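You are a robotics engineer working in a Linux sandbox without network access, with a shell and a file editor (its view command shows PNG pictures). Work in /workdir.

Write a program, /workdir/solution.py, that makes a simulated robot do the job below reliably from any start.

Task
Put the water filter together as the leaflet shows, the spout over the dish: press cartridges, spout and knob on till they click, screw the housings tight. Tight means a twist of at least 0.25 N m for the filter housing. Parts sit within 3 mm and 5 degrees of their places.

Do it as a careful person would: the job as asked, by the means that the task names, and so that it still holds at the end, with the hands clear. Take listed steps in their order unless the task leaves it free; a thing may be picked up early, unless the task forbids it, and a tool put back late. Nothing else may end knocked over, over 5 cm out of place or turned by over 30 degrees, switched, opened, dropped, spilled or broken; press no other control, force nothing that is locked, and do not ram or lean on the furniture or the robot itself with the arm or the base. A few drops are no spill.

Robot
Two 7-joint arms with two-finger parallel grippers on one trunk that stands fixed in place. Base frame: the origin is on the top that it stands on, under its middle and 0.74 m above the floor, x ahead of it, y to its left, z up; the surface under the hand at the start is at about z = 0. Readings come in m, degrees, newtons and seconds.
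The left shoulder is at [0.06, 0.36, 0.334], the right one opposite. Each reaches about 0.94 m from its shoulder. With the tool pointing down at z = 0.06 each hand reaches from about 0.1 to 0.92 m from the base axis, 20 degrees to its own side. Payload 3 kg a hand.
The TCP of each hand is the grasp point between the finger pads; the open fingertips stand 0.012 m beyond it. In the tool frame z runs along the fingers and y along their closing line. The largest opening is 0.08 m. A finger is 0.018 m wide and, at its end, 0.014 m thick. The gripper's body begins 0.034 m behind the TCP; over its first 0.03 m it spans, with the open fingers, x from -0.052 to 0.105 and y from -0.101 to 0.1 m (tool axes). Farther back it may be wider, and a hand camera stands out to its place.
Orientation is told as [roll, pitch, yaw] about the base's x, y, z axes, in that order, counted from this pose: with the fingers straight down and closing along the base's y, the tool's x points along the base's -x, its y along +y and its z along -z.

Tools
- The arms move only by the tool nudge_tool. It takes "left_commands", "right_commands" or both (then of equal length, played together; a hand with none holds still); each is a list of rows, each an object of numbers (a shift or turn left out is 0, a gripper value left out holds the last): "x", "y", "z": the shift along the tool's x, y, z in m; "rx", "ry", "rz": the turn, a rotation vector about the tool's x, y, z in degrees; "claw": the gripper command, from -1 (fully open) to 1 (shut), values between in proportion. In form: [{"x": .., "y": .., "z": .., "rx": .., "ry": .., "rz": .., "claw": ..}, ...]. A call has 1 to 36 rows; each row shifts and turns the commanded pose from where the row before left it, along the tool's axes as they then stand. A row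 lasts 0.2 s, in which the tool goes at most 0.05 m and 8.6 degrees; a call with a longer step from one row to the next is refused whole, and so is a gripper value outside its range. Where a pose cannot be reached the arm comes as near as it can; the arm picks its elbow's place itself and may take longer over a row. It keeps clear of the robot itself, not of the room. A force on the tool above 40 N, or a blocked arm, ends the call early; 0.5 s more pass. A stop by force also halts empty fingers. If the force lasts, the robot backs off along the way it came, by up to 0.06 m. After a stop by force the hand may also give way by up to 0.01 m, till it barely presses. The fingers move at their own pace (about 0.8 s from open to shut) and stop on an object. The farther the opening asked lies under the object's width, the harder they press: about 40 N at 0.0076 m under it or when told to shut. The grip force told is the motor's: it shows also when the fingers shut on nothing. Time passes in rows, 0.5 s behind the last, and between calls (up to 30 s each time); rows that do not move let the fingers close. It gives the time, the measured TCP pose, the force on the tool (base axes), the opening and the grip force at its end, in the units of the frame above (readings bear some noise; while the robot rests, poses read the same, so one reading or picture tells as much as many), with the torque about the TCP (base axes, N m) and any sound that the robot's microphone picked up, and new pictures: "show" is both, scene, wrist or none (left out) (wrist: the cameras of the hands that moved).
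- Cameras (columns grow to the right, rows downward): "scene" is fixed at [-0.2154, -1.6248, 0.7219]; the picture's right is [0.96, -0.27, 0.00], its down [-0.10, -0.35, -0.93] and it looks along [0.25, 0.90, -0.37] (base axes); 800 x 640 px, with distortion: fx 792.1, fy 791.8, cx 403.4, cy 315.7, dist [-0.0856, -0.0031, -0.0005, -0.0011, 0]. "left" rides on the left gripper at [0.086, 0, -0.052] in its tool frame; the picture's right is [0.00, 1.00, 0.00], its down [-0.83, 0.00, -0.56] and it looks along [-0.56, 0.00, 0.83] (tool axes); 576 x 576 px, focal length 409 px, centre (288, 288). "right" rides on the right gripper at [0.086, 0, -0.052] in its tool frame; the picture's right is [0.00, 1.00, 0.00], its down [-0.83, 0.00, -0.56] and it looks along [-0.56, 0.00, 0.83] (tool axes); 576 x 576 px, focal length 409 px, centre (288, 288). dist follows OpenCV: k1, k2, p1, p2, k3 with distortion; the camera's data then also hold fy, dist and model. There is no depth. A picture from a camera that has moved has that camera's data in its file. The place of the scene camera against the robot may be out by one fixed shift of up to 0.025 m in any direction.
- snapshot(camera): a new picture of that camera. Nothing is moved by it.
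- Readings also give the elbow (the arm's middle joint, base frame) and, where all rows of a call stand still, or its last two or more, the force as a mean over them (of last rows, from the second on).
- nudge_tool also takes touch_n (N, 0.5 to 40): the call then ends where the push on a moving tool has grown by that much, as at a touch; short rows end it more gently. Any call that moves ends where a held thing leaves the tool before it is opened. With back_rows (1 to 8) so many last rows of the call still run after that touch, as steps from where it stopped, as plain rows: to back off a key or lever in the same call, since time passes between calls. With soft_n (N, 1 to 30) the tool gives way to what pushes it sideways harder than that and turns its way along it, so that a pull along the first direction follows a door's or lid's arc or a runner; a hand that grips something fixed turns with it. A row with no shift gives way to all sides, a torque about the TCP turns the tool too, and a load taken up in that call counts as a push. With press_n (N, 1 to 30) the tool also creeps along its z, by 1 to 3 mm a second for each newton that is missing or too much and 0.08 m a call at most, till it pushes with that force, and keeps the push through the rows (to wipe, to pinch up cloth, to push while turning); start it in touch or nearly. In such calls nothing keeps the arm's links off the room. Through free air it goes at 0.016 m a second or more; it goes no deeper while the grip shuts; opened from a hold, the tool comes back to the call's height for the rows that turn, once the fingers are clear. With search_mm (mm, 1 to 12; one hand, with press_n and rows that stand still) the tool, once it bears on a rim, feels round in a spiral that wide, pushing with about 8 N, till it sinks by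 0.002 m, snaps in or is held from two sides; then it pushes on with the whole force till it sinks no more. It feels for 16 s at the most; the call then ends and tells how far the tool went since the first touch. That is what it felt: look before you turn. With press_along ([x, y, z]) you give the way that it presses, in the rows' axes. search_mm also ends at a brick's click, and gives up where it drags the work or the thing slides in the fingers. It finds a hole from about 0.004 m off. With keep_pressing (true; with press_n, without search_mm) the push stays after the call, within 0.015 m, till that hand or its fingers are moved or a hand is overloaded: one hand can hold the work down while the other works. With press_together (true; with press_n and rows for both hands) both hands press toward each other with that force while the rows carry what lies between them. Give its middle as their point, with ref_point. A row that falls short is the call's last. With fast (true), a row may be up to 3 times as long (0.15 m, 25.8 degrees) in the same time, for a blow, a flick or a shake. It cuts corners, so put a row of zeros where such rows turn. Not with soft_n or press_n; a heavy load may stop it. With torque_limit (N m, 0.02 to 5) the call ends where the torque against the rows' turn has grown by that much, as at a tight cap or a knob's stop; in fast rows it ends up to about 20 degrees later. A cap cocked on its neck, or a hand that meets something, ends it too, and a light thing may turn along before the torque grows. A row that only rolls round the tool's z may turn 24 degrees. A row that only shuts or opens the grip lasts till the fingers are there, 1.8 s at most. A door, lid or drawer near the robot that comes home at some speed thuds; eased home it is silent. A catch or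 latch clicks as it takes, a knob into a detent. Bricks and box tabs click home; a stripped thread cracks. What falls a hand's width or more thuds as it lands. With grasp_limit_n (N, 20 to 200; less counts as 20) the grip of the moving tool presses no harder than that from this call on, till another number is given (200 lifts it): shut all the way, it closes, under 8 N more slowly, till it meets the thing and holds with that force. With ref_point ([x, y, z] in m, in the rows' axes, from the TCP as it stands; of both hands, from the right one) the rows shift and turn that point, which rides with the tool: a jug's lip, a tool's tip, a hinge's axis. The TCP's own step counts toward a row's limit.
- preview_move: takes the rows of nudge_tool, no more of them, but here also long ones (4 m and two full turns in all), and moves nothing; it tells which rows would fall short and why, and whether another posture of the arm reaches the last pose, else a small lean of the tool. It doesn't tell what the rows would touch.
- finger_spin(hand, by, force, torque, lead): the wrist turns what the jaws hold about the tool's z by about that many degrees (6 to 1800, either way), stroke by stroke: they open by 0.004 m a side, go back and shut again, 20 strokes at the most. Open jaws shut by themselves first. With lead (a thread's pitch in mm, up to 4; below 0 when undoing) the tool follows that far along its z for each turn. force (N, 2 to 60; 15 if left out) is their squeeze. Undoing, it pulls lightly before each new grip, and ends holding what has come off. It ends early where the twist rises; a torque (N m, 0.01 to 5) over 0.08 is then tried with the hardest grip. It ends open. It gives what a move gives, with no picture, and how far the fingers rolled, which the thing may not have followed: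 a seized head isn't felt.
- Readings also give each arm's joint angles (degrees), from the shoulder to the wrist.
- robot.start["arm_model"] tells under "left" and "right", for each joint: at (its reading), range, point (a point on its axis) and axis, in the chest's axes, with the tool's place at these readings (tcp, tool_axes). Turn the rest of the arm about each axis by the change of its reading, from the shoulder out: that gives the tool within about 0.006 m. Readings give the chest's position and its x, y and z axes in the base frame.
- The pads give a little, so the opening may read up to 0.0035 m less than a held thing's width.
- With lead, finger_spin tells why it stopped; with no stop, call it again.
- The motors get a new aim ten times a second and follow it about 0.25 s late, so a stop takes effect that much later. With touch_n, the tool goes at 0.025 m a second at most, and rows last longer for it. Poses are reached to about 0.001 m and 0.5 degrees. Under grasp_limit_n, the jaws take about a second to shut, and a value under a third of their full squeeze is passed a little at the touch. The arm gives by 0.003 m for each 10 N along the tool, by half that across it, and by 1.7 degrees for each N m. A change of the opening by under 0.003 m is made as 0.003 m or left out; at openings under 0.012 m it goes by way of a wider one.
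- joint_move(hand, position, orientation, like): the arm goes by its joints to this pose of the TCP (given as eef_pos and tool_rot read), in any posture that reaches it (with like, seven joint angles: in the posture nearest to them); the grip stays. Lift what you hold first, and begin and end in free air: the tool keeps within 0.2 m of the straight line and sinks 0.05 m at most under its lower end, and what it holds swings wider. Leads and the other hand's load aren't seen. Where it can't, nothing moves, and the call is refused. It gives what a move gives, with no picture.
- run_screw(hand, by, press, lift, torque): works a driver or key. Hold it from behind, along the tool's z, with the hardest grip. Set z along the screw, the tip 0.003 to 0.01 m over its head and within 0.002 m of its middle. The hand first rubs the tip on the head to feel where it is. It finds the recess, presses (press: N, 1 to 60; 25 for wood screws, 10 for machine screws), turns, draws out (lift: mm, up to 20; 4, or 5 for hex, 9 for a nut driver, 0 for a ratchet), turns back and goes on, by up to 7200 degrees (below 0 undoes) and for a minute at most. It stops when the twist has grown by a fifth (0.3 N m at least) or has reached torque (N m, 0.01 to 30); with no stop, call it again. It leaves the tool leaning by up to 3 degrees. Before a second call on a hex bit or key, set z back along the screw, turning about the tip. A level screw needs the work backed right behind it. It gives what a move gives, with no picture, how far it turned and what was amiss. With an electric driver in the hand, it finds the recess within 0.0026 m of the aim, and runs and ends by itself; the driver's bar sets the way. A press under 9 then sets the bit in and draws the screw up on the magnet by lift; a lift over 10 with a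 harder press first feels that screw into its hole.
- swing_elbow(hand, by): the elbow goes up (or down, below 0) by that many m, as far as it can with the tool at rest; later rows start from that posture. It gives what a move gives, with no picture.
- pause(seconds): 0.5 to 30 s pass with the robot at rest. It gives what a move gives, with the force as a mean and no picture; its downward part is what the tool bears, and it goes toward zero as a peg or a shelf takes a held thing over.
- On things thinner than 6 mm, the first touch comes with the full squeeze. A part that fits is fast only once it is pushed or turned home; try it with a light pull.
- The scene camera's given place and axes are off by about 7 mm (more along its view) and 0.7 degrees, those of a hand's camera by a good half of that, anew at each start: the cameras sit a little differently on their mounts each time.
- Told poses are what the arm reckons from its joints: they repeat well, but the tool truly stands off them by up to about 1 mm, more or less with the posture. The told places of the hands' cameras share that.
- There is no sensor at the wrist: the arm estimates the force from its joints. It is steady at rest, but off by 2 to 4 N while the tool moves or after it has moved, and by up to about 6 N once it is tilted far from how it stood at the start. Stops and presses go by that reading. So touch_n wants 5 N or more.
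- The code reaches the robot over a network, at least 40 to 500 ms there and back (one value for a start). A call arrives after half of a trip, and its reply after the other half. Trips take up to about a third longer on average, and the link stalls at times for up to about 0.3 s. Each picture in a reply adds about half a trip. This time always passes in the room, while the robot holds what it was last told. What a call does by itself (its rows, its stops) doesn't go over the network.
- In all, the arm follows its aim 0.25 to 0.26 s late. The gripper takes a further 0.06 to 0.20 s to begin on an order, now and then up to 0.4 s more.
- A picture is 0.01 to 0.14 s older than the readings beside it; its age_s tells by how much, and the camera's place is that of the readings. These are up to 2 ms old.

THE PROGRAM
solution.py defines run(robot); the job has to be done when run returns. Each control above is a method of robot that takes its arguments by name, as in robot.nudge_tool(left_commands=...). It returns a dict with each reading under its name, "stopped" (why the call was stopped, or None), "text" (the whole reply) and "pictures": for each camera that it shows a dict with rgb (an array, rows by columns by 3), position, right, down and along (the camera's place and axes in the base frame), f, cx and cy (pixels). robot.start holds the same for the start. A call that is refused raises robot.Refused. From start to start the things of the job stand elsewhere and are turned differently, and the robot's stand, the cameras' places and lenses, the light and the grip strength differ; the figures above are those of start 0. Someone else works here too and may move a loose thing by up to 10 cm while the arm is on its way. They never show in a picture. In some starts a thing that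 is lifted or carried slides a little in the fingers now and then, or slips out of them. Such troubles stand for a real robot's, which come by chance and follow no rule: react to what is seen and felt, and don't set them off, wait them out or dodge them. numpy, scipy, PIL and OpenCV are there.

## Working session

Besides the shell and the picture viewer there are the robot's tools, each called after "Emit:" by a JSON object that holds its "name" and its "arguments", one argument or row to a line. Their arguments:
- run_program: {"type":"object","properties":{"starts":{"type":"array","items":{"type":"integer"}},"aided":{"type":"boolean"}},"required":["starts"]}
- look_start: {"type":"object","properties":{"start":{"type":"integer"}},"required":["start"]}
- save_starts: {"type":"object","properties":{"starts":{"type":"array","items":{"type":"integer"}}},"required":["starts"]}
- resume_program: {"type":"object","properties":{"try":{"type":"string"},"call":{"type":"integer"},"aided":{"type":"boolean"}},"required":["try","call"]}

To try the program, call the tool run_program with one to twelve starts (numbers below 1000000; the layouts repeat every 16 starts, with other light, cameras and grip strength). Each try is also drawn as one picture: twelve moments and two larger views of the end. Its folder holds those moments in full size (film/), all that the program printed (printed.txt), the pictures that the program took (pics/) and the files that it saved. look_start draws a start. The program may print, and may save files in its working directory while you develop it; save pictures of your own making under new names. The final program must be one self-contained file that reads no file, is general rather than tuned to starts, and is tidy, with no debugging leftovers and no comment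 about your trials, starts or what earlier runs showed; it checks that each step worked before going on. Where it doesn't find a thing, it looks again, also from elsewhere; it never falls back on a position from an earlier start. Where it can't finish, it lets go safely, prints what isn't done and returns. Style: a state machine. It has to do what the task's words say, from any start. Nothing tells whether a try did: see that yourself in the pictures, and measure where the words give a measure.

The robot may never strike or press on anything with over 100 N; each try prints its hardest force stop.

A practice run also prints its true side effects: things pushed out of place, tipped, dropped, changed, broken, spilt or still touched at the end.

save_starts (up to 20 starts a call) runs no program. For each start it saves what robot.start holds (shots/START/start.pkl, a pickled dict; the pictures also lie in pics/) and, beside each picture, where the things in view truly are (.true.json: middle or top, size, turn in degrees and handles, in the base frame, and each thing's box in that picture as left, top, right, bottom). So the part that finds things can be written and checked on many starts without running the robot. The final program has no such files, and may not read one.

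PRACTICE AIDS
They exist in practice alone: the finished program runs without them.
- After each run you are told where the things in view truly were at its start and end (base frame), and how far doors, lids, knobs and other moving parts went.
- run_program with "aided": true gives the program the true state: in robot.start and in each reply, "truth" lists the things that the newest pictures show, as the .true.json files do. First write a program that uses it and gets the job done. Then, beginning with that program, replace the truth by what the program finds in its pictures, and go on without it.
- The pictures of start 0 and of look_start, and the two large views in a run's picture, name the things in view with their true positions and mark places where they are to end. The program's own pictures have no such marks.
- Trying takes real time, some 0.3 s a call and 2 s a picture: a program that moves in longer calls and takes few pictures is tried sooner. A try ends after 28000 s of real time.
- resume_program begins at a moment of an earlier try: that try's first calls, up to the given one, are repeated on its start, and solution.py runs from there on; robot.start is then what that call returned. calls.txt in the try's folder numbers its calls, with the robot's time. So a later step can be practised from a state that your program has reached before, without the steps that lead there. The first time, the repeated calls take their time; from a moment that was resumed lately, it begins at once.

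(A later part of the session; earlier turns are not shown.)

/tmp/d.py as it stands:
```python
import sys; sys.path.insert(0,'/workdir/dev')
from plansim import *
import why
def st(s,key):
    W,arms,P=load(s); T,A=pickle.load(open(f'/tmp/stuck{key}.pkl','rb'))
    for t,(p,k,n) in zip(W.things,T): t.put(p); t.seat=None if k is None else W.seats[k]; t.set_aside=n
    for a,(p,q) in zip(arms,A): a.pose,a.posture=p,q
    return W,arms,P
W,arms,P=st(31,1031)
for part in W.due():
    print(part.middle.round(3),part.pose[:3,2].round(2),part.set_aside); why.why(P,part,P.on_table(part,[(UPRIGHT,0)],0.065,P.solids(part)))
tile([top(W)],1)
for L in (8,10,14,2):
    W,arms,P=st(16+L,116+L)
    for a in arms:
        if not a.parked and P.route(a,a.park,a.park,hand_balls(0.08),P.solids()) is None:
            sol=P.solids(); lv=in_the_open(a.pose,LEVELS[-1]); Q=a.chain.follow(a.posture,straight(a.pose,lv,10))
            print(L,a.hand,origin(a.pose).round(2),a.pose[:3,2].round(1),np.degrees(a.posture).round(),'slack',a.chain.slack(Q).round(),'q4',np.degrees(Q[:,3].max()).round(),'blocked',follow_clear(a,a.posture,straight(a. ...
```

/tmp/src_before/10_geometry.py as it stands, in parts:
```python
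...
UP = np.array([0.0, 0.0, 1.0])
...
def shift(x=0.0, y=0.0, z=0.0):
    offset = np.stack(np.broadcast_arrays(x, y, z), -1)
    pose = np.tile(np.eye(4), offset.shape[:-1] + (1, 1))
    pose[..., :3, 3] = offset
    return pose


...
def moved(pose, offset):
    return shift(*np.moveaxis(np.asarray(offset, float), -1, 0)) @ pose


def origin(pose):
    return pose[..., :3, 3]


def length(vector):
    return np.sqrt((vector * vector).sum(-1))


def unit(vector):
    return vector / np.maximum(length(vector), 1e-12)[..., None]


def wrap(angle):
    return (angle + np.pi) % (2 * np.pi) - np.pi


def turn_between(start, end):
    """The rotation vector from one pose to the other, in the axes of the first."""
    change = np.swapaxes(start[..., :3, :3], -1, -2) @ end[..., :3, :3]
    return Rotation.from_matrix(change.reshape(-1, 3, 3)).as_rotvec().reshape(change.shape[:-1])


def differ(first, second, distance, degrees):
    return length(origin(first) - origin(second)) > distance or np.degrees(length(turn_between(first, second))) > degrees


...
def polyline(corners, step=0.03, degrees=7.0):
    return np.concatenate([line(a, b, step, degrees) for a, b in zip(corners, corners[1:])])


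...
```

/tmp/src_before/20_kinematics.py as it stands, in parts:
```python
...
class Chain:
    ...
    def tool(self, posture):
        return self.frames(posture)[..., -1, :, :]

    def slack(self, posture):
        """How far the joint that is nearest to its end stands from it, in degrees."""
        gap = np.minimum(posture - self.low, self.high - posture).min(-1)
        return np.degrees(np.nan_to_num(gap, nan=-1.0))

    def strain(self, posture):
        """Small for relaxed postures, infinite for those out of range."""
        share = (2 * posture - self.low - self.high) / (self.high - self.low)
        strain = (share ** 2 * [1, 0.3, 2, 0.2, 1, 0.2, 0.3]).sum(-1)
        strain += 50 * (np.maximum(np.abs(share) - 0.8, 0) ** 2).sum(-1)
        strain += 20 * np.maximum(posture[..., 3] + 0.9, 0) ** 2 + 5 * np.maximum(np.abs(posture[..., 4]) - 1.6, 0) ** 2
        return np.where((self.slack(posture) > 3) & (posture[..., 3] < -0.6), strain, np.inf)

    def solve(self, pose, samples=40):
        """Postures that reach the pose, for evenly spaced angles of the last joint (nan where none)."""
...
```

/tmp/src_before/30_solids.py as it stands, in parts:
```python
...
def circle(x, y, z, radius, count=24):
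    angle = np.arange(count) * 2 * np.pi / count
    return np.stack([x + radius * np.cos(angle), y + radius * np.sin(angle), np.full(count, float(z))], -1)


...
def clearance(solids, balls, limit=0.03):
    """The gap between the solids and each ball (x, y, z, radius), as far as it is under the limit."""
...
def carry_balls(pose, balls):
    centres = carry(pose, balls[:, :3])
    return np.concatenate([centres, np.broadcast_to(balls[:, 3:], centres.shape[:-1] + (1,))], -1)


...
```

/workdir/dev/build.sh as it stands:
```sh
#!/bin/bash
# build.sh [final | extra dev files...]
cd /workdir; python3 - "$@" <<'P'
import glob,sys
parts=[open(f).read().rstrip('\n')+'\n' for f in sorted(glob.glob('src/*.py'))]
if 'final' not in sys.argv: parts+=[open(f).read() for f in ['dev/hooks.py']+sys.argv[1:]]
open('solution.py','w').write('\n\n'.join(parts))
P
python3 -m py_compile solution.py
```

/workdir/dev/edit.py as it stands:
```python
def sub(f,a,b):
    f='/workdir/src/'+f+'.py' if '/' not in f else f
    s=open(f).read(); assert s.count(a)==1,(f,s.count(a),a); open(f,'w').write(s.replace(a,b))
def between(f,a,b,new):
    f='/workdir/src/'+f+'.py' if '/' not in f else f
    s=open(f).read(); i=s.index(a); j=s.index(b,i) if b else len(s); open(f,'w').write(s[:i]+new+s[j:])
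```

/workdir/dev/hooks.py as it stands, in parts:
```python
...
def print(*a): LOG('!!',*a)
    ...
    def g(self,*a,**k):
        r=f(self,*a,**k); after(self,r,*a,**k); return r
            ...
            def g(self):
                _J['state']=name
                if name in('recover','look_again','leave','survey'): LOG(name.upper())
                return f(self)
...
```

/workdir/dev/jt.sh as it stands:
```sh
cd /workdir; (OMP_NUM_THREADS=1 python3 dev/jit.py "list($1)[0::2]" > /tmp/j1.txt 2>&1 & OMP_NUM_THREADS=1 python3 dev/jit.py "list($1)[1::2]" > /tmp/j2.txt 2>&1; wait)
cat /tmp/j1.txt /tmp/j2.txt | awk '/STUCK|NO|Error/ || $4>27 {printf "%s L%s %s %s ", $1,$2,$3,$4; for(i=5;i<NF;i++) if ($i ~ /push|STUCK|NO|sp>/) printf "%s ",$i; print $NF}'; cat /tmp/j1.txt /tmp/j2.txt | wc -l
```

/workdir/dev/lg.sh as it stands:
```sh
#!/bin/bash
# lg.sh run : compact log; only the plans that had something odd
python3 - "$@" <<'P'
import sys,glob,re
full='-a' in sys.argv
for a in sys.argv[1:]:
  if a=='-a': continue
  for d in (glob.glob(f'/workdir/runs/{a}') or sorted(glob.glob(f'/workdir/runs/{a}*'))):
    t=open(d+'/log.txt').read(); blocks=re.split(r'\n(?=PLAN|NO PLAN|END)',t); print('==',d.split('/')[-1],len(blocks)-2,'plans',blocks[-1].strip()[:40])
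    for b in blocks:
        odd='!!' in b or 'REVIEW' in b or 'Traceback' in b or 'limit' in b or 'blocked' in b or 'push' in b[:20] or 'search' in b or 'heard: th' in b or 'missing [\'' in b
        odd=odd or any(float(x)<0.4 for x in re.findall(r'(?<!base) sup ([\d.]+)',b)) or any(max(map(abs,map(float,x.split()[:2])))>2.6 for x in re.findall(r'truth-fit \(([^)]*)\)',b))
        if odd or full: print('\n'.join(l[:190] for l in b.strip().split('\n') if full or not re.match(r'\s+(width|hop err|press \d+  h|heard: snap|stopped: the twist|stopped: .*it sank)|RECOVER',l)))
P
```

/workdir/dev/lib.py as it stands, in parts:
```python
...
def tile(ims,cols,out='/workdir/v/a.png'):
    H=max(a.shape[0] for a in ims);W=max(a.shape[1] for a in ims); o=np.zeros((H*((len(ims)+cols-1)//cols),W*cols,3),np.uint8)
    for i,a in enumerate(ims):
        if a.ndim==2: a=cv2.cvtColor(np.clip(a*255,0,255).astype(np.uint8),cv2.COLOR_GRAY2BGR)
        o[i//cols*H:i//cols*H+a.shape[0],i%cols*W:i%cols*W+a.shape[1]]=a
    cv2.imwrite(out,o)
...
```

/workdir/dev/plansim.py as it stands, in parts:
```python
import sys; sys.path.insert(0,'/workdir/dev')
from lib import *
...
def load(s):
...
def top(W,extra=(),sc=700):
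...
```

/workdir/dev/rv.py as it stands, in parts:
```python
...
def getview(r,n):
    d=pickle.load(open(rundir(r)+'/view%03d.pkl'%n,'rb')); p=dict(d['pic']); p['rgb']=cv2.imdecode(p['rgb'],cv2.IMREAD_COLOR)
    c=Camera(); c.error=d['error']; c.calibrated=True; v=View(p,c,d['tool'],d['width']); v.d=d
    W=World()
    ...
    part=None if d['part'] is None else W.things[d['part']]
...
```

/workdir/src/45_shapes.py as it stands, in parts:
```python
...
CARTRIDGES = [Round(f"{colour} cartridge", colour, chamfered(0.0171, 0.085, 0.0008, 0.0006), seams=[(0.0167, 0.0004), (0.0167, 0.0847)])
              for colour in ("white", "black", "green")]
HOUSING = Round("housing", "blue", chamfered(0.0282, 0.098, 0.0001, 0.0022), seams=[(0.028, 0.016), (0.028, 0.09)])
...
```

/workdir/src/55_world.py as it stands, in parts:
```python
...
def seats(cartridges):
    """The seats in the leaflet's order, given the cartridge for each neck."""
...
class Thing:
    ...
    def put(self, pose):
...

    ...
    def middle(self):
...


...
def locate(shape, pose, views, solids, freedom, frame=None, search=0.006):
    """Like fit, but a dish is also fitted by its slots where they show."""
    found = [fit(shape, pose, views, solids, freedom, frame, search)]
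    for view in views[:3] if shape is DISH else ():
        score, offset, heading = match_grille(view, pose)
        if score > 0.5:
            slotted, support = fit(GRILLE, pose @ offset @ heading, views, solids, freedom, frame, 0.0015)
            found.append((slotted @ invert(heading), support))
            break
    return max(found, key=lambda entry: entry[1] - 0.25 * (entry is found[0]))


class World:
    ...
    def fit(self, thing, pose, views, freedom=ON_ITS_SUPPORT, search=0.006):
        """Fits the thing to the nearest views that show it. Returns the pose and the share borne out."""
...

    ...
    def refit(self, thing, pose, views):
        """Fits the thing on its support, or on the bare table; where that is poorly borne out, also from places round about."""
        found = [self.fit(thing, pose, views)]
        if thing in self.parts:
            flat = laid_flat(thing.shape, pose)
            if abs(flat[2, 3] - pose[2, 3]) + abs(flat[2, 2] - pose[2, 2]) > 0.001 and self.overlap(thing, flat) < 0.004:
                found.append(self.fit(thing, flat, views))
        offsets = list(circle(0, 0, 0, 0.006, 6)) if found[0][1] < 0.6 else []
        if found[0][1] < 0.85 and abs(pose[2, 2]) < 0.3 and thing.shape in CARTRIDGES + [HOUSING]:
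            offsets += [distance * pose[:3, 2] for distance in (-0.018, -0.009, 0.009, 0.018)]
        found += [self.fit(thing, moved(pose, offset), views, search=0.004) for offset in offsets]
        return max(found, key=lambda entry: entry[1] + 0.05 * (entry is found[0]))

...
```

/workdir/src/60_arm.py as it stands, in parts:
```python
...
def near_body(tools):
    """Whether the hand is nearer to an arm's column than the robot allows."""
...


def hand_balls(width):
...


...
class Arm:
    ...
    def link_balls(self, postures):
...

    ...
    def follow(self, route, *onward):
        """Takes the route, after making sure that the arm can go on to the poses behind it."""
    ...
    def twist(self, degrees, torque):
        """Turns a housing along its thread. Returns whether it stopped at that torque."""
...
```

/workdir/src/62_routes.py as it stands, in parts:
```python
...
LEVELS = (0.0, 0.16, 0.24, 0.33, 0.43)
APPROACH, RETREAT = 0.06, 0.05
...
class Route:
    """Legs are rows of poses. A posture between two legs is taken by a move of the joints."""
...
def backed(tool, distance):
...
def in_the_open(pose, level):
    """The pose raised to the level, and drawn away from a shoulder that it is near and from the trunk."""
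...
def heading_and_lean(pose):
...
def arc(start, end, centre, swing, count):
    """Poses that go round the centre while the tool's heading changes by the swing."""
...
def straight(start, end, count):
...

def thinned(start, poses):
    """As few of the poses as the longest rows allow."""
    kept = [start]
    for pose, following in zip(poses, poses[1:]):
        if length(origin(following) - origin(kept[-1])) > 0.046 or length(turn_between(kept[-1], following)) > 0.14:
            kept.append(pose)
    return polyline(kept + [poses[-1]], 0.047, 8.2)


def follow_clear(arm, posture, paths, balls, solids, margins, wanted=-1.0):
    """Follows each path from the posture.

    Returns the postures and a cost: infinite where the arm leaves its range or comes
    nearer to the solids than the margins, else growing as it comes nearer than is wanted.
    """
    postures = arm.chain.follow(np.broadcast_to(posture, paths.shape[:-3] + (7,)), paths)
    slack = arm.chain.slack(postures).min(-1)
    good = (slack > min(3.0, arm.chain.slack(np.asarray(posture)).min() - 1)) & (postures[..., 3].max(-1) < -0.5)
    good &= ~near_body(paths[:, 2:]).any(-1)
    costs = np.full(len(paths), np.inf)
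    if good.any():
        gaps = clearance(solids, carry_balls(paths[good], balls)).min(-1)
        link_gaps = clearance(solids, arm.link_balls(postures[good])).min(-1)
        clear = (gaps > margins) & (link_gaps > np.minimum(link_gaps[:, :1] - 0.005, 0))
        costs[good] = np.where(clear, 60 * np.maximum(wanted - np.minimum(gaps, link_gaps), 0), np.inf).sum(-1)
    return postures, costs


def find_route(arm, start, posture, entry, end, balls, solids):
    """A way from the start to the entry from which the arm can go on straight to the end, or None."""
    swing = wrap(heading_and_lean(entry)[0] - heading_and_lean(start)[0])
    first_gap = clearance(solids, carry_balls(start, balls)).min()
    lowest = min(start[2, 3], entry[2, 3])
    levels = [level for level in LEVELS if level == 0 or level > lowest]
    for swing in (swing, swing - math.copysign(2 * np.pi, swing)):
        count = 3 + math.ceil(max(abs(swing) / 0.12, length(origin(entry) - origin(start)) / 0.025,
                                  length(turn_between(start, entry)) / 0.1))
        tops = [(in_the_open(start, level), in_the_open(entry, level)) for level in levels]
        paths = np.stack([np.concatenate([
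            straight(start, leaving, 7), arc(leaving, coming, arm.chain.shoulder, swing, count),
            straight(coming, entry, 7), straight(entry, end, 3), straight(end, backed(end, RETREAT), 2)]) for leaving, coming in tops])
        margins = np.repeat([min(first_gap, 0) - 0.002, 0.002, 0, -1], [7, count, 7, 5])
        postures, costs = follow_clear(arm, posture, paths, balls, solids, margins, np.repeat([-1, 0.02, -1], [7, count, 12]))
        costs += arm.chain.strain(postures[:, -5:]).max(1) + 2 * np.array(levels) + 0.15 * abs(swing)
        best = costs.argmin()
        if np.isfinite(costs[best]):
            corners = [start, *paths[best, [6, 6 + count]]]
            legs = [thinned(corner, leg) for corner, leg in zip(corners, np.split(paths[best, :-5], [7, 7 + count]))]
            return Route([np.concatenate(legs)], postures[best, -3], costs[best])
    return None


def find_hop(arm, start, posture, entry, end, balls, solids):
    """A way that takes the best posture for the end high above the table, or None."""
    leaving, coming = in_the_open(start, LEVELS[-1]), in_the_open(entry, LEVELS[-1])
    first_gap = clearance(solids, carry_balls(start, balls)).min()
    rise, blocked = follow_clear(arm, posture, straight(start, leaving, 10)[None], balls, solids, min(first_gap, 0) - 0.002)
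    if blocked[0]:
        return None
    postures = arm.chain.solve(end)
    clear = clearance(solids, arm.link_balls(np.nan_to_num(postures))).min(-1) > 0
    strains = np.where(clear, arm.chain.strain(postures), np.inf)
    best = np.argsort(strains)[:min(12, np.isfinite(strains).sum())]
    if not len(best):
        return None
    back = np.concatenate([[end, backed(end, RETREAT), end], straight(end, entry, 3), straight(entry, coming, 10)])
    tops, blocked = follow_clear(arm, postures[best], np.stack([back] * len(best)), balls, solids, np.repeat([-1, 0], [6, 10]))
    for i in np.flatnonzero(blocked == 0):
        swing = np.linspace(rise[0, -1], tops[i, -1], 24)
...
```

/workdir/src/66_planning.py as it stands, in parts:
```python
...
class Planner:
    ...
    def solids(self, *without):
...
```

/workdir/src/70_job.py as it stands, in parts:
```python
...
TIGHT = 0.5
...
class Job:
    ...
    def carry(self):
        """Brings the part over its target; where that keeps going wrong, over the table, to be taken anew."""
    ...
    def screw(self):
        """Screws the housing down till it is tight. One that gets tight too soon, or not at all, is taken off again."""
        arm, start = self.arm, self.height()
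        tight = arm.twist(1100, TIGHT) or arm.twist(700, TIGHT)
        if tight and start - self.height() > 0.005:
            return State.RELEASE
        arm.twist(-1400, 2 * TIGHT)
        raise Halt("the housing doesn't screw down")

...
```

View /workdir/v/a.png

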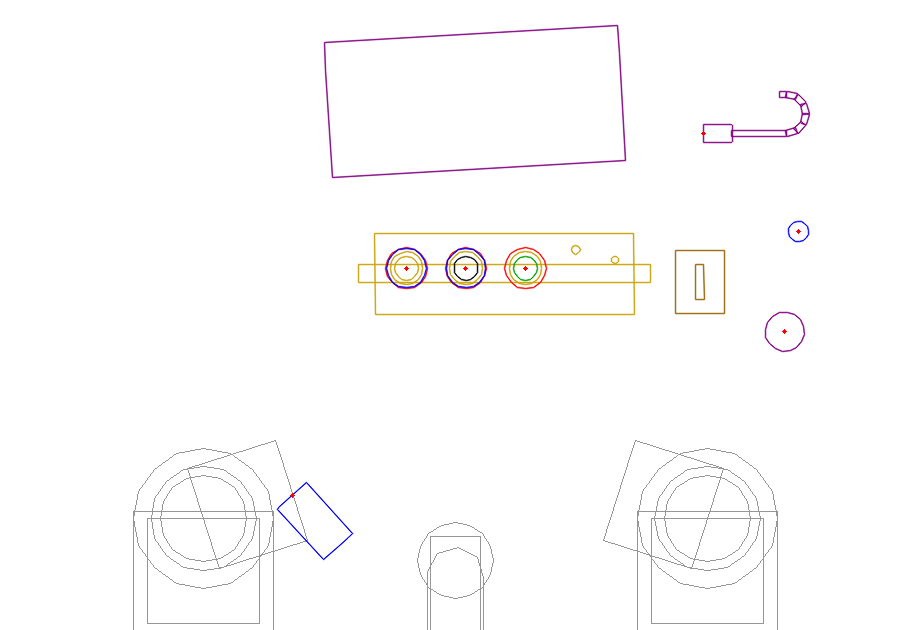

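```bash
cd /workdir; python3 - <<'P'
import sys; sys.path.insert(0,'dev')
from edit import *
between('62_routes','def thinned(start, poses):','def follow_clear','''def way_up(pose, level, detour):
    """Eleven poses from this one up into the open. A detour first leads so far out from under the shoulders."""
    corner = moved(pose, detour * unit([0.4, 0, 0.06] - origin(pose) * [1, 1, 0]))
    return np.concatenate([[pose], straight(pose, corner, 3), straight(corner, in_the_open(corner, level), 7)])


def detours(pose):
    return (0.0, 0.08, 0.15) if pose[0, 3] < 0.3 and pose[2, 3] < 0.25 else (0.0,)


def thinned(poses):
    """As few of the poses behind the first as the longest rows allow."""
    kept = [poses[0]]
    for before, pose, following in zip(poses, poses[1:], poses[2:]):
        bends = length(unit(origin(following) - origin(pose)) - unit(origin(pose) - origin(before))) > 0.3
        if bends or differ(kept[-1], following, 0.046, 8):
            kept.append(pose)
    return polyline(kept + [poses[-1]], 0.047, 8.2)


''')
between('62_routes','def find_route(',None,'''def find_route(arm, start, posture, entry, end, balls, solids):
    """A way from the start to the entry from which the arm can go on straight to the end, or None."""
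    shortest = wrap(heading_and_lean(entry)[0] - heading_and_lean(start)[0])
    first_gap = clearance(solids, carry_balls(start, balls)).min()
    levels = [level for level in LEVELS if level == 0 or level > min(start[2, 3], entry[2, 3])]
    onward = np.concatenate([straight(entry, end, 3), straight(end, backed(end, RETREAT), 2)])
    choices = list(itertools.product(levels, detours(start), detours(entry)))
    direct, roundabout = [choice for choice in choices if not any(choice[1:])], [choice for choice in choices if any(choice[1:])]
    for choices, swing in itertools.product(filter(None, (direct, roundabout)), (shortest, shortest - math.copysign(2 * np.pi, shortest))):
        count = 3 + math.ceil(max(abs(swing) / 0.12, length(origin(entry) - origin(start)) / 0.025,
                                  length(turn_between(start, entry)) / 0.1))
        ends = [(way_up(start, level, out), way_up(entry, level, back)) for level, out, back in choices]
        paths = np.stack([np.concatenate([up[1:], arc(up[-1], down[-1], arm.chain.shoulder, swing, count), down[-2::-1], onward])
                          for up, down in ends])
        margins = np.repeat([min(first_gap, 0) - 0.002, 0.002, 0, -1], [10, count, 10, 5])
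        postures, costs = follow_clear(arm, posture, paths, balls, solids, margins, np.repeat([-1, 0.02, -1], [10, count, 15]))
        costs += arm.chain.strain(postures[:, -5:]).max(1) + 2 * np.sum(choices, 1) + 0.15 * abs(swing)
        best = costs.argmin()
        if np.isfinite(costs[best]):
            return Route([thinned(np.concatenate([[start], paths[best, :-5]]))], postures[best, -3], costs[best])
    return None


def find_hop(arm, start, posture, entry, end, balls, solids):
    """A way that takes the best posture for the end high above the table, or None."""
    first_gap = clearance(solids, carry_balls(start, balls)).min()
    ups = np.stack([way_up(start, level, detour) for level in LEVELS[:2:-1] for detour in detours(start)])
    rises, blocked = follow_clear(arm, posture, ups[:, 1:], balls, solids, min(first_gap, 0) - 0.002)
    if blocked.all():
        return None
    up, risen = ups[blocked.argmin()], rises[blocked.argmin(), -1]
    postures = arm.chain.solve(end)
    clear = clearance(solids, arm.link_balls(np.nan_to_num(postures))).min(-1) > 0
    strains = np.where(clear, arm.chain.strain(postures), np.inf)
    best = np.argsort(strains)[:min(12, np.isfinite(strains).sum())]
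    for detour in detours(entry) if len(best) else ():
        down = way_up(entry, LEVELS[-1], detour)
        back = np.concatenate([[end, backed(end, RETREAT), end], straight(end, entry, 3), down[1:]])
        tops, blocked = follow_clear(arm, postures[best], np.stack([back] * len(best)), balls, solids, np.repeat([-1, 0], [6, 10]))
        for i in np.flatnonzero(blocked == 0):
            swing = np.linspace(risen, tops[i, -1], 24)
            tools = arm.chain.tool(swing)
            gaps = clearance(solids, np.concatenate([carry_balls(tools, balls), arm.link_balls(swing)[:, 4:]], 1))
            if gaps.min() > 0.025 and not near_body(tools).any():
                return Route([thinned(up), thinned(down[::-1])], postures[best[i]], strains[best[i]] + 2.0, tops[i, -1])
    return None
''')
P
dev/build.sh; python3 /tmp/d.py | cut -c1-300
```

```text
[0.056 0.2   0.028] [-0.74 -0.67 -0.  ] 0
   left 23 82/48 f2.7 p1.6 noR | 82/75 f6.7 pinf  | 82/75 f7.0 p3.4 noR | 90/40 f3.8 p1.6 noR
   right 23 82/75 f1.9 pinf  | 82/75 f2.8 p3.5 noR | 82/90 f1.7 pinf  | 82/90 f2.1 p5.7 R | 68/75 f1.9 pinf  | 68/75 f2.7 p3.5 R
14 left [0.22 0.   0.06] [ 0.2  0.9 -0.3] [  79.  -48. -158. -108.   14.   84.   22.] slack [ 7.  8.  9. 10. 11. 11. 12. 12. 12. 12.] q4 -103.0 blocked [inf] near 0
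```

```bash
cd /workdir; cat >> /tmp/d.py <<'P'
W,arms,P=st(30,130); a=arms[0]; sol=P.solids()
for lv in (0.43,0.33):
  for d in detours(a.pose):
    up=way_up(a.pose,lv,d); Q=a.chain.follow(a.posture,up[1:]); g=clearance(sol,carry_balls(up[1:],hand_balls(0.08))); lg=clearance(sol,a.link_balls(Q))
    print(lv,d,'gap %.3f'%g.min(),np.unravel_index(g.argmin(),g.shape),'link %.3f'%lg.min(),np.unravel_index(lg.argmin(),lg.shape),'slack',a.chain.slack(Q).min().round(),near_body(up).sum(),np.degrees(Q[-1]).round())
Q=a.chain.solve(a.park); s=a.chain.strain(Q); print(np.degrees(Q[np.argsort(s)[:4]]).round(),np.sort(s)[:12].round(2))
P
python3 /tmp/d.py | tail -11 | sed 's/np.int64//g' | cut -c1-200
```

```text
14 left [0.22 0.   0.06] [ 0.2  0.9 -0.3] [  79.  -48. -158. -108.   14.   84.   22.] slack [ 7.  8.  9. 10. 11. 11. 12. 12. 12. 12.] q4 -103.0 blocked [inf] near 0
0.43 0.0 gap -0.031 ((5), (57)) link 0.002 ((2), (1)) slack 6.0 0 [  71.  -12. -152. -103.   31.   46.   35.]
0.43 0.08 gap -0.003 ((1), (14)) link 0.010 ((0), (1)) slack 7.0 0 [  74.  -15. -147. -101.   37.   52.   43.]
0.43 0.15 gap -0.018 ((2), (48)) link 0.013 ((2), (0)) slack 8.0 0 [  78.  -20. -143.  -97.   40.   57.   50.]
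0.33 0.0 gap -0.031 ((6), (57)) link 0.002 ((2), (1)) slack 6.0 0 [  73.  -18. -152. -110.   25.   58.   29.]
0.33 0.08 gap -0.003 ((1), (14)) link 0.010 ((0), (1)) slack 7.0 0 [  76.  -21. -148. -107.   31.   62.   37.]
0.33 0.15 gap -0.018 ((2), (48)) link 0.013 ((2), (0)) slack 8.0 0 [  80.  -26. -144. -103.   34.   67.   43.]
[[  32.  -31.   24. -127.   12.   99.    1.]
 [  53.  -28.    7. -128.    3.  100.    9.]
 [  15.  -36.   36. -127.   20.   96.   -7.]
 [  76.  -28.  -11. -128.   -5.  100.   17.]] [0.18 0.19 0.23 0.3  0.31 0.41 0.48 0.52 0.64 0.68 0.89 1.17]
```

```bash
cd /workdir; python3 - <<'P'
import sys; sys.path.insert(0,'dev')
from edit import *
between('62_routes','def way_up(','def thinned','''def detours(pose):
    """The shifts that a way from this pose may begin with: none, or out from under the shoulders."""
    if pose[0, 3] > 0.3 or pose[2, 3] > 0.25:
        return [np.zeros(3)]
    ahead = unit([0.4, 0, 0] - origin(pose) * [1, 1, 0])
    return [distance * ahead + rise * UP for distance, rise in ((0, 0), (0.08, 0.015), (0.15, 0.03), (0.1, 0.12))]


def way_up(pose, level, detour):
    """Eleven poses from this one up into the open."""
    corner = moved(pose, detour)
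    return np.concatenate([[pose], straight(pose, corner, 3), straight(corner, in_the_open(corner, level), 7)])


''')
between('62_routes','    choices = list(itertools','        count = 3','''    sidesteps = list(itertools.product(detours(start), detours(entry)))
    for group, swing in itertools.product(filter(None, (sidesteps[:1], sidesteps[1:])), (shortest, shortest - math.copysign(2 * np.pi, shortest))):
        choices = [(level, *pair) for level in levels for pair in group]
''')
sub('62_routes','''        costs += arm.chain.strain(postures[:, -5:]).max(1) + 2 * np.sum(choices, 1) + 0.15 * abs(swing)
''','''        costs += arm.chain.strain(postures[:, -5:]).max(1) + 0.15 * abs(swing)
        costs += [2 * (level + length(out) + length(back)) for level, out, back in choices]
''')
P
dev/build.sh; sed -i '/^W,arms,P=st(30,130)/,$d' /tmp/d.py; python3 /tmp/d.py | cut -c1-300; time bash dev/jt.sh "[24,26,40,62,82,31]+list(range(96,128))"
```

```text
[0.056 0.2   0.028] [-0.74 -0.67 -0.  ] 0
   left 23 82/48 f2.7 p1.6 noR | 82/75 f6.7 pinf  | 82/75 f7.0 p3.4 noR | 90/40 f3.8 p1.6 noR
   right 23 82/75 f1.9 pinf  | 82/75 f2.8 p3.5 noR | 82/90 f1.7 pinf  | 82/90 f2.1 p5.7 R | 68/75 f1.9 pinf  | 68/75 f2.7 p3.5 R
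Still running in the background as job /tmp/bash_jobs.1000/08a62044ee11 (pid 8517).
```

```bash
cd /workdir; for s in 13 15 33; do bash dev/lg.sh 030_start$s | cut -c1-170 | grep -v "seatfit\|^  File\|^    [a-z~^ ]\|stopped: .*held thing\|LOOK_AG"; done; cat /tmp/bash_jobs.1000/08a62044ee11/stdout | tail -n +4
```

```text
== 030_start13 25 plans END clock 1424 real 1102
PLAN 166s left seal ring at [0.507 0.211 0.004] grip z16 tilt 0 -> seat
   v24 appro d(-0.2 -0.3 0.0) turn 0 sup 0.94 truth-fit (-0.3 -0.1 -0.0)
   v25 fit seal  d(-1.4 -0.4 -1.0) rot[ 0 -1  0] sup 0.86 truth-fit (-0.6 0.7 0.2)
   feel off (-0.6 -0.2 1.1)
   v26 check d(-0.4 0.5 11.8) turn 12 sup 0.98 truth-fit (0.4 -0.3 -0.8)
!! Setback: the seal ring isn't on its seat
PLAN 513s left green cartridge at [0.2   0.471 0.017] grip z16 tilt 132 -> lie
   v52 appro d(0.0 0.0 0.0) turn 0 sup 0.00 truth-fit (-5.7 93.0 -0.1)
!! Setback: the green cartridge isn't where it was
   (v53 in approach)
PLAN 574s left green cartridge at [0.586 0.514 0.017] grip z69 tilt 60 -> up
   v60 appro d(0.9 0.9 0.0) turn 0 sup 0.81 truth-fit (-1.7 -1.6 -0.1)
   v61 fit green d(-0.7 -0.2 -0.8) rot[0 1 0] sup 0.25 truth-fit (-0.0 -0.7 1.4)
   feel off (-0.1 0.4 4.4)
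   v62 check d(1.3 1.6 -0.0) turn 0 sup 0.80 truth-fit (-0.3 -1.4 0.5)
PLAN 614s left green cartridge at [0.591 0.511 0.042] grip z52 tilt 0 -> seat
   v63 appro d(-0.3 -0.6 -0.0) turn 0 sup 0.74 truth-fit (0.0 -0.8 0.5)
   v64 fit green d(-0.5 -0.0 -0.8) rot[0 0 0] sup 0.75 truth-fit (-0.1 0.1 -0.2)
   feel off (0.6 -0.5 13.3)
   stopped: stopped in row 3 (left hand): the force on the tool passed its limit at 40 N (the readings are from after the stop); the commanded pose is now the measured on
PLAN 966s left housing at [0.43  0.509 0.049] grip z92 tilt 0 -> seat
   v81 appro d(-0.3 -0.5 -0.0) turn 0 sup 0.86 truth-fit (-0.2 -0.2 -0.0)
   v82 fit housi d(-0.1 -0.2 -0.7) rot[0 0 0] sup 0.84 truth-fit (-0.3 0.2 0.2)
   feel off (0.2 0.0 9.8)
   stopped: the force on the tool passed its limit at 40 N (the readings are from after the stop); the commanded pose is now the measured one
   screwed (1100, 0.5) False h 5.8 ['fingers rolled: 31.0']
   screwed (700, 0.5) False h 2.1 ['fingers rolled: 700.0']
   stopped: it has come off its thread and is still held
   screwed (-1400, 1.0) False h 14.0 ['fingers rolled: -880.0']
!! Setback: the housing doesn't screw down
   (v83 in screw)
   v84 fit housi d(-0.6 0.5 0.4) rot[-1 -1  0] sup 0.52 truth-fit (0.2 0.5 -0.6)
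   feel off (-0.2 -0.2 10.1)
   screwed (1100, 0.5) True h -0.8 ['fingers rolled: 890.0']
PLAN 1208s left dish at [ 0.2   -0.229  0.01 ] grip z24 tilt 10 -> seat
   v86 appro d(0.6 0.2 0.0) turn 0 sup 0.90 truth-fit (-0.2 1.1 -0.0)
   v87 fit dish d(0.3 -0.1 -1.8) rot[0 0 0] sup 0.95 truth-fit (-0.1 0.5 -1.2)
   v87 fit dish d(-0.4 -0.5 0.2) rot[ 1 -1 -1] sup 0.70 truth-fit (-10.2 1.0 0.7)
   feel off (0.8 0.4 8.7)
   press 10 {'search_mm': 4} h 7.0  touch: [0.0016, 0.0104, 0.0003]
!! Setback: the dish doesn't go onto its seat
   (v88 in fit)
   v89 fit dish d(0.9 0.9 1.2) rot[-2  3  0] sup 0.42 truth-fit (-0.2 -9.2 3.0)
   v89 fit dish d(4.8 -0.5 -2.6) rot[-1  1  0] sup 0.99 truth-fit (0.1 -0.4 -0.2)
   feel off (0.5 -1.0 2.9)
   v90 check d(0.3 0.1 0.0) turn 0 sup 0.97 truth-fit (0.7 -1.0 -0.0)
PLAN 1318s left spout at [ 0.225 -0.094  0.075] grip z125 tilt 0 -> seat
   v94 appro d(-0.1 0.4 -0.0) turn 0 sup 0.68 truth-fit (0.3 -0.4 -0.2)
   v95 fit spout d(-0.1 -0.1 -2.4) rot[0 1 0] sup 0.67 truth-fit (-0.7 0.1 -3.6)
   feel off (0.7 -0.1 6.9)
   stopped: stopped in row 3 (left hand): the force on the tool passed its limit at 40 N (the readings are from after the stop); the commanded pose is now the measured on
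PLAN 1357s left knob at [ 0.547 -0.136  0.013] grip z19 tilt 10 -> seat
   v97 appro d(-1.0 1.4 0.0) turn 0 sup 0.74 truth-fit (0.2 -0.2 0.0)
   v98 fit knob d(-0.1 -0.3 -0.3) rot[ 0 -1  0] sup 0.75 truth-fit (0.4 -1.6 0.1)
   feel off (-0.5 -0.1 13.7)
   press 10 {'search_mm': 4} h 1.5  touch: [-0.0004, 0.0003, -0.0099]
LEAVE
== 030_start15 24 plans END clock 1324 real 961
PLAN 232s right spout at [ 0.313 -0.147  0.015] grip z20 tilt 110 -> lie
   v27 appro d(0.4 1.0 0.0) turn 1 sup 0.64 truth-fit (-0.9 -0.9 0.4)
   v28 fit spout d(-6.1 -0.2 7.6) rot[ 0 -6  0] sup 0.76 truth-fit (-1.8 -4.0 8.9)
   feel off (0.4 0.2 3.1)
   v29 check d(0.1 -0.0 -0.0) turn 0 sup 0.70 truth-fit (-2.0 -2.8 1.7)
PLAN 424s left black cartridge at [0.545 0.37  0.017] grip z69 tilt 60 -> up
   v42 appro d(0.2 0.2 -0.0) turn 0 sup 0.84 truth-fit (0.3 -0.3 -0.1)
   v43 fit black d(-1.1 -0.5 -0.8) rot[0 1 0] sup 0.30 truth-fit (-0.7 -0.8 0.9)
   feel off (-0.3 0.6 6.0)
   v44 check d(-0.4 1.4 -0.0) turn 0 sup 0.68 truth-fit (-0.6 -0.4 0.5)
PLAN 470s left black cartridge at [0.61  0.291 0.042] grip z52 tilt 0 -> seat
!! hop off 11.0
   v45 appro d(0.1 -1.1 -0.0) turn 0 sup 0.74 truth-fit (-0.6 0.7 0.5)
   v46 fit black d(-0.4 -0.4 0.6) rot[ 0 -1  0] sup 0.88 truth-fit (0.2 0.8 0.3)
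   feel off (0.4 -0.5 12.2)
PLAN 575s left white cartridge at [ 0.188 -0.05   0.043] grip z52 tilt 0 -> seat
   v54 appro d(-0.3 -0.1 -0.0) turn 0 sup 0.87 truth-fit (0.1 -0.2 0.5)
   v55 fit white d(1.2 0.1 1.6) rot[0 0 0] sup 0.72 truth-fit (0.8 0.3 -17.1)
   feel off (0.2 -0.4 5.5)
   press 10 {'search_mm': 4} h 21.8  touch: [-0.0038, 0.0003, -0.006]
PLAN 618s left housing at [0.429 0.283 0.028] grip z82 tilt 48 -> up
   v57 appro d(-0.4 0.4 -0.0) turn 0 sup 0.01 truth-fit (77.6 -60.7 -0.2)
!! Setback: the housing isn't where it was
   (v58 in approach)
PLAN 647s left housing at [0.506 0.223 0.028] grip z82 tilt 75 -> up
   v62 appro d(-0.1 0.2 -0.0) turn 0 sup 0.86 truth-fit (0.4 0.0 -0.2)
   heard: thud
!! Setback: stopped in row 31 (left hand): the held thing left the tool; the commanded pose is now the measured one
   (v63 in carry)
   orient housi -0.47
PLAN 1251s right knob at [ 0.528 -0.35   0.013] grip z19 tilt 10 -> seat
   v94 appro d(-0.6 -0.2 0.0) turn 0 sup 0.79 truth-fit (0.3 0.7 -0.0)
   v95 fit knob d(0.1 0.0 -0.8) rot[ 0 -1  0] sup 0.77 truth-fit (0.7 0.3 0.2)
   feel off (0.1 0.2 13.3)
   press 10 {'search_mm': 4} h 0.6  touch: [-0.0004, -0.0002, -0.0109]
LEAVE
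== 030_start33 26 plans END clock 1442 real 1031
PLAN 264s left white cartridge at [0.363 0.441 0.017] grip z42 tilt 60 -> up
   v30 appro d(-0.4 -0.2 0.0) turn 0 sup 0.86 truth-fit (-0.2 0.3 -0.1)
   v31 fit white d(-1.2 -0.3 -0.6) rot[0 1 0] sup 0.35 truth-fit (-0.6 -0.2 1.1)
   feel off (-0.6 -0.3 5.7)
   v32 check d(0.9 0.3 -0.0) turn 0 sup 0.88 truth-fit (-0.9 -0.4 0.5)
PLAN 534s left black cartridge at [0.407 0.527 0.017] grip z69 tilt 60 -> up
   v48 appro d(0.1 -0.2 0.0) turn 0 sup 0.75 truth-fit (-0.6 1.2 -0.1)
   v49 fit black d(-0.5 -0.2 -0.5) rot[0 0 0] sup 0.30 truth-fit (-0.9 0.4 0.7)
   feel off (0.5 -0.4 5.1)
   v50 check d(1.0 -0.7 -0.0) turn 0 sup 0.78 truth-fit (-1.0 0.7 0.5)
PLAN 921s left housing at [0.54  0.433 0.028] grip z82 tilt 60 -> up
   v66 appro d(-1.2 -0.2 -0.0) turn 0 sup 0.90 truth-fit (0.1 1.2 -0.2)
!! Setback: the housing isn't in the fingers
   (v67 in grasp)
PLAN 961s left housing at [0.595 0.396 0.028] grip z82 tilt 60 -> up
   v71 appro d(-1.0 0.2 0.0) turn 0 sup 0.64 truth-fit (-4.9 6.1 -0.2)
   v72 fit housi d(0.6 -0.8 1.4) rot[ 0  1 -1] sup 0.45 truth-fit (0.1 0.3 8.4)
   feel off (0.4 -0.8 0.2)
   v73 check d(0.9 -1.0 1.4) turn 2 sup 0.61 truth-fit (-0.9 -0.1 -1.4)
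PLAN 1011s left housing at [0.591 0.389 0.05 ] grip z49 tilt 105 -> lie
   v75 appro d(-0.7 -0.1 -0.0) turn 0 sup 0.82 truth-fit (-0.4 -0.0 -1.4)
   orient housi 0.00
!! hop off 8.0
   v76 fit housi d(-1.1 -0.0 0.1) rot[ 0 -2  1] sup 1.00 truth-fit (-0.1 0.7 -0.4)
   feel off (-0.5 0.3 6.2)
   v77 check d(-1.0 0.8 0.0) turn 0 sup 0.81 truth-fit (-0.0 0.1 -0.2)
```

```bash
cd /workdir; python3 dev/rv.py 030_start33 68 69 70 71 72 74; cat /tmp/bash_jobs.1000/08a62044ee11/stdout | tail -n +4; grep -n "PLAN 921s" -A9 runs/030_start33/log.txt | cut -c1-120
```

```text
114:PLAN 921s left housing at [0.54  0.433 0.028] grip z82 tilt 60 -> up
115-   v66 appro d(-1.2 -0.2 -0.0) turn 0 sup 0.90 truth-fit (0.1 1.2 -0.2)
116-   width 0.0000
117-!! Setback: the housing isn't in the fingers
118-   (v67 in grasp)
119-RECOVER
120-LOOK_AGAIN
121-PLAN 961s left housing at [0.595 0.396 0.028] grip z82 tilt 60 -> up
122-   v71 appro d(-1.0 0.2 0.0) turn 0 sup 0.64 truth-fit (-4.9 6.1 -0.2)
123-   width 0.0551
```

View /workdir/v/a.png

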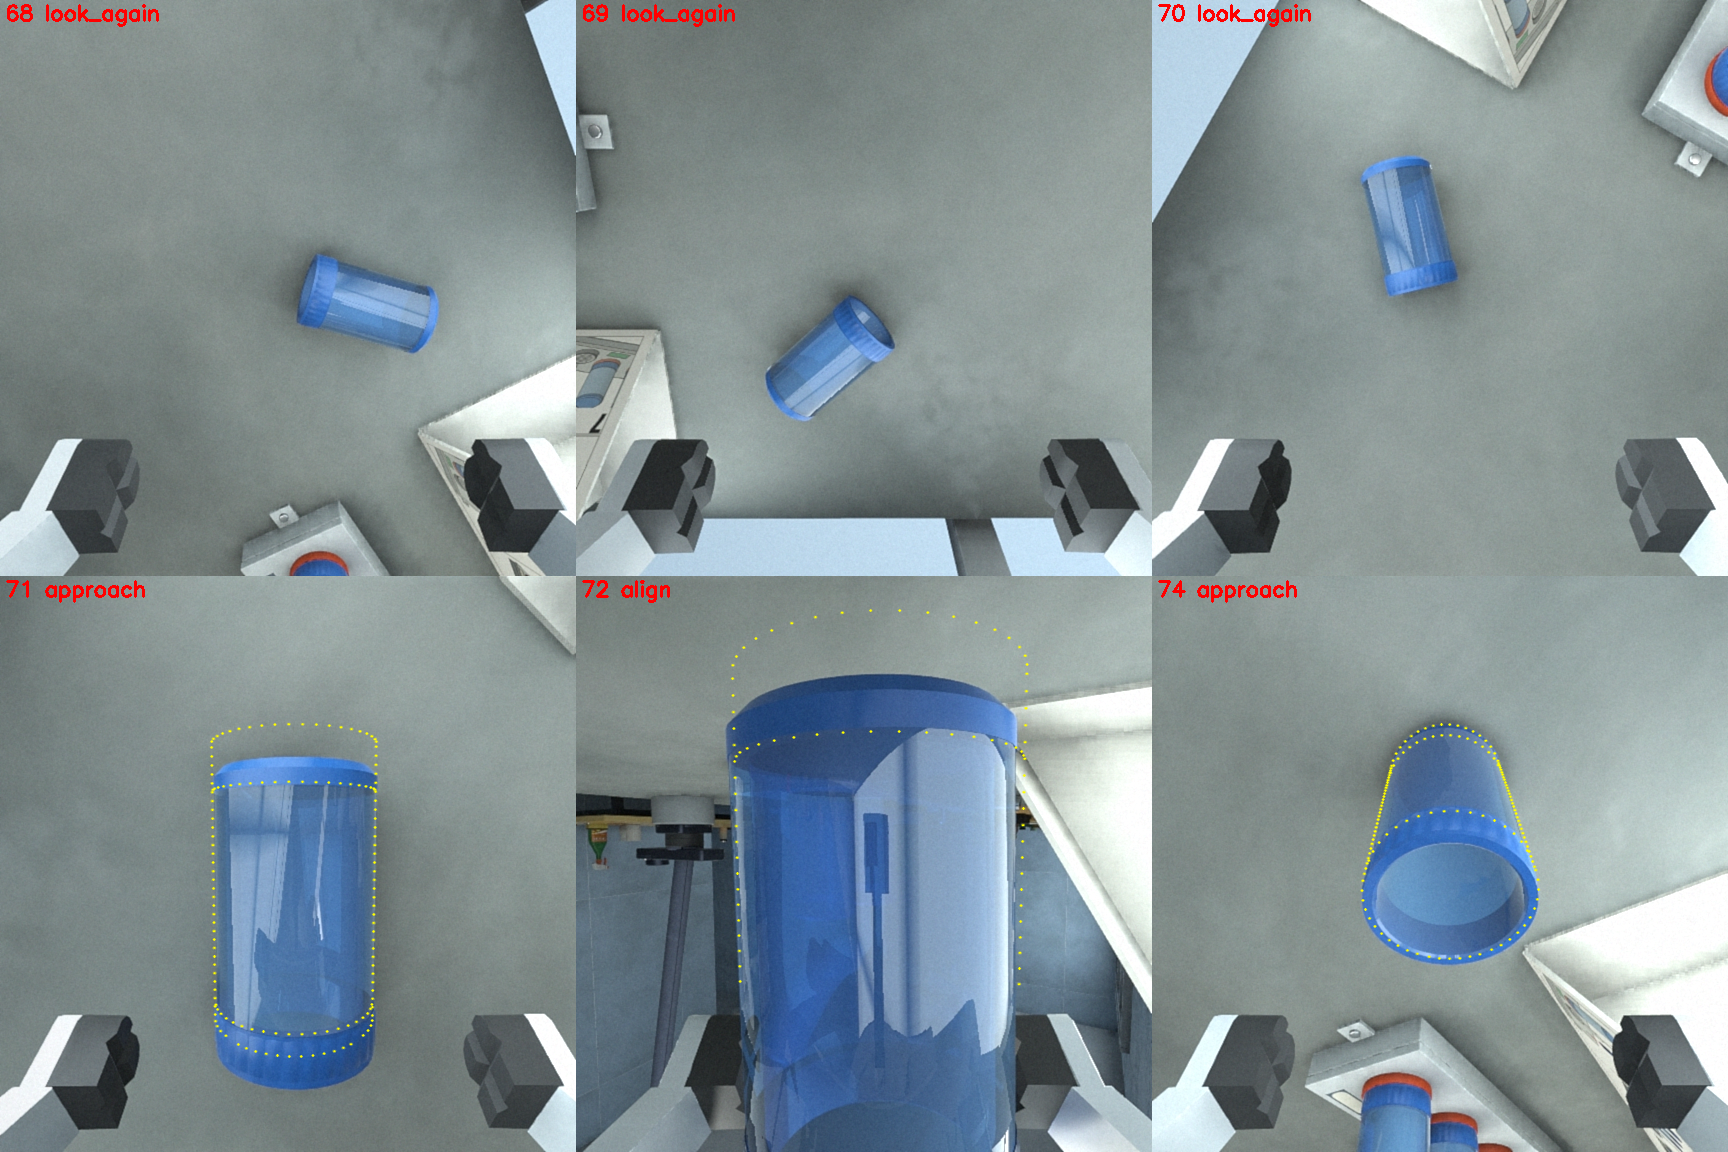

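```bash
cd /workdir; cat /tmp/bash_jobs.1000/08a62044ee11/stdout | tail -n +4; ls /tmp/bash_jobs.1000/08a62044ee11/; cat /tmp/j1.txt /tmp/j2.txt | wc -l;  cat /tmp/j1.txt /tmp/j2.txt | cut -d' ' -f1-4 | tr '\n' ';'
```

```text
pid
stderr
stdout
waiter
36
24 8 43s/22 23;40 8 26s/4 23;82 2 28s/4 23;96 0 30s/3 24;98 2 24s/4 22;100 4 35s/4 25;102 6 27s/4 22;104 8 44s/23 23;106 10 34s/9 26;108 12 21s/2 21;110 14 26s/3 22;112 0 32s/3 24;114 2 25s/5 22;116 4 30s/3 24;118 6 93s/10 19;120 8 49s/27 23;122 10 38s/10 25;26 10 39s/13 25;62 14 25s/4 22;31 15 19s/2 22;97 1 23s/3 21;99 3 28s/4 23;101 5 22s/4 22;103 7 31s/4 24;105 9 25s/4 23;107 11 76s/27 23;109 13 33s/6 24;111 15 20s/2 22;113 1 23s/3 21;115 3 27s/4 23;117 5 20s/3 22;119 7 28s/4 23;121 9 26s/4 23;123 11 86s/32 23;125 13 32s/6 23;127 15 22s/2 22;
```

```bash
cd /workdir; sleep 60; cat /tmp/bash_jobs.1000/08a62044ee11/stdout | tail -n +4; python3 - <<'P'
import sys; sys.path.insert(0,'dev')
from edit import *
between('55_world','        offsets = list(circle(0, 0, 0, 0.006, 6))','        return max(found, key=lambda entry: entry[1] + 0.05','''        starts = list(moved(pose, circle(0, 0, 0, 0.006, 6))) if found[0][1] < 0.6 else []
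        if found[0][1] < 0.85 and abs(pose[2, 2]) < 0.3 and thing.shape in CARTRIDGES + [HOUSING]:
            starts += [pose @ shift(z=along) for along in (-0.018, -0.009, 0.009, 0.018)]
            starts += [pose @ shift(z=along) @ HOUSING.flipped for along in (-0.008, 0, 0.008) if thing.shape is HOUSING]
        found += [self.fit(thing, start, views, search=0.004) for start in starts]
''')
sub('55_world','entry[1] - 0.25 * (entry is found[0])','entry[1] - 0.15 * (entry is found[0])')
sub('70_job','tight = arm.twist(1100, TIGHT) or arm.twist(700, TIGHT)','tight = any(arm.twist(1100, TIGHT) for _ in range(3))')
P
dev/build.sh; cat > /tmp/e.py <<'P'
import sys; sys.path.insert(0,'/workdir/dev')
from rv import *
v,W,part=getview('030_start33',71); p,s=W.refit(part,part.pose,[v]); print(carry(p,HOUSING.middle[None]),p[:3,2],part.pose[:3,2],s)
from plansim import *
def st(s,key):
    W,arms,P=load(s); T,A=pickle.load(open(f'/tmp/stuck{key}.pkl','rb'))
    for t,(p,k,n) in zip(W.things,T): t.put(p); t.seat=None if k is None else W.seats[k]; t.set_aside=n
    for a,(p,q) in zip(arms,A): a.pose,a.posture=p,q
    return W,arms,P
W,arms,P=st(22,1118); tile([top(W)],1)
P
python3 /tmp/e.py
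```

```text
104 L8 44s/23 23 Lwh>push131 NOPARK Rkn^!
106 L10 34s/9 26 Rwh^>push51 NOPARK Lkn!
118 L6 93s/10 19 Lsp>push71 STUCK spout
38
[[0.5885 0.4018 0.0282]] [ 0.6885 -0.7253 -0.    ] [-0.6879  0.7258  0.    ] 0.9229592
```

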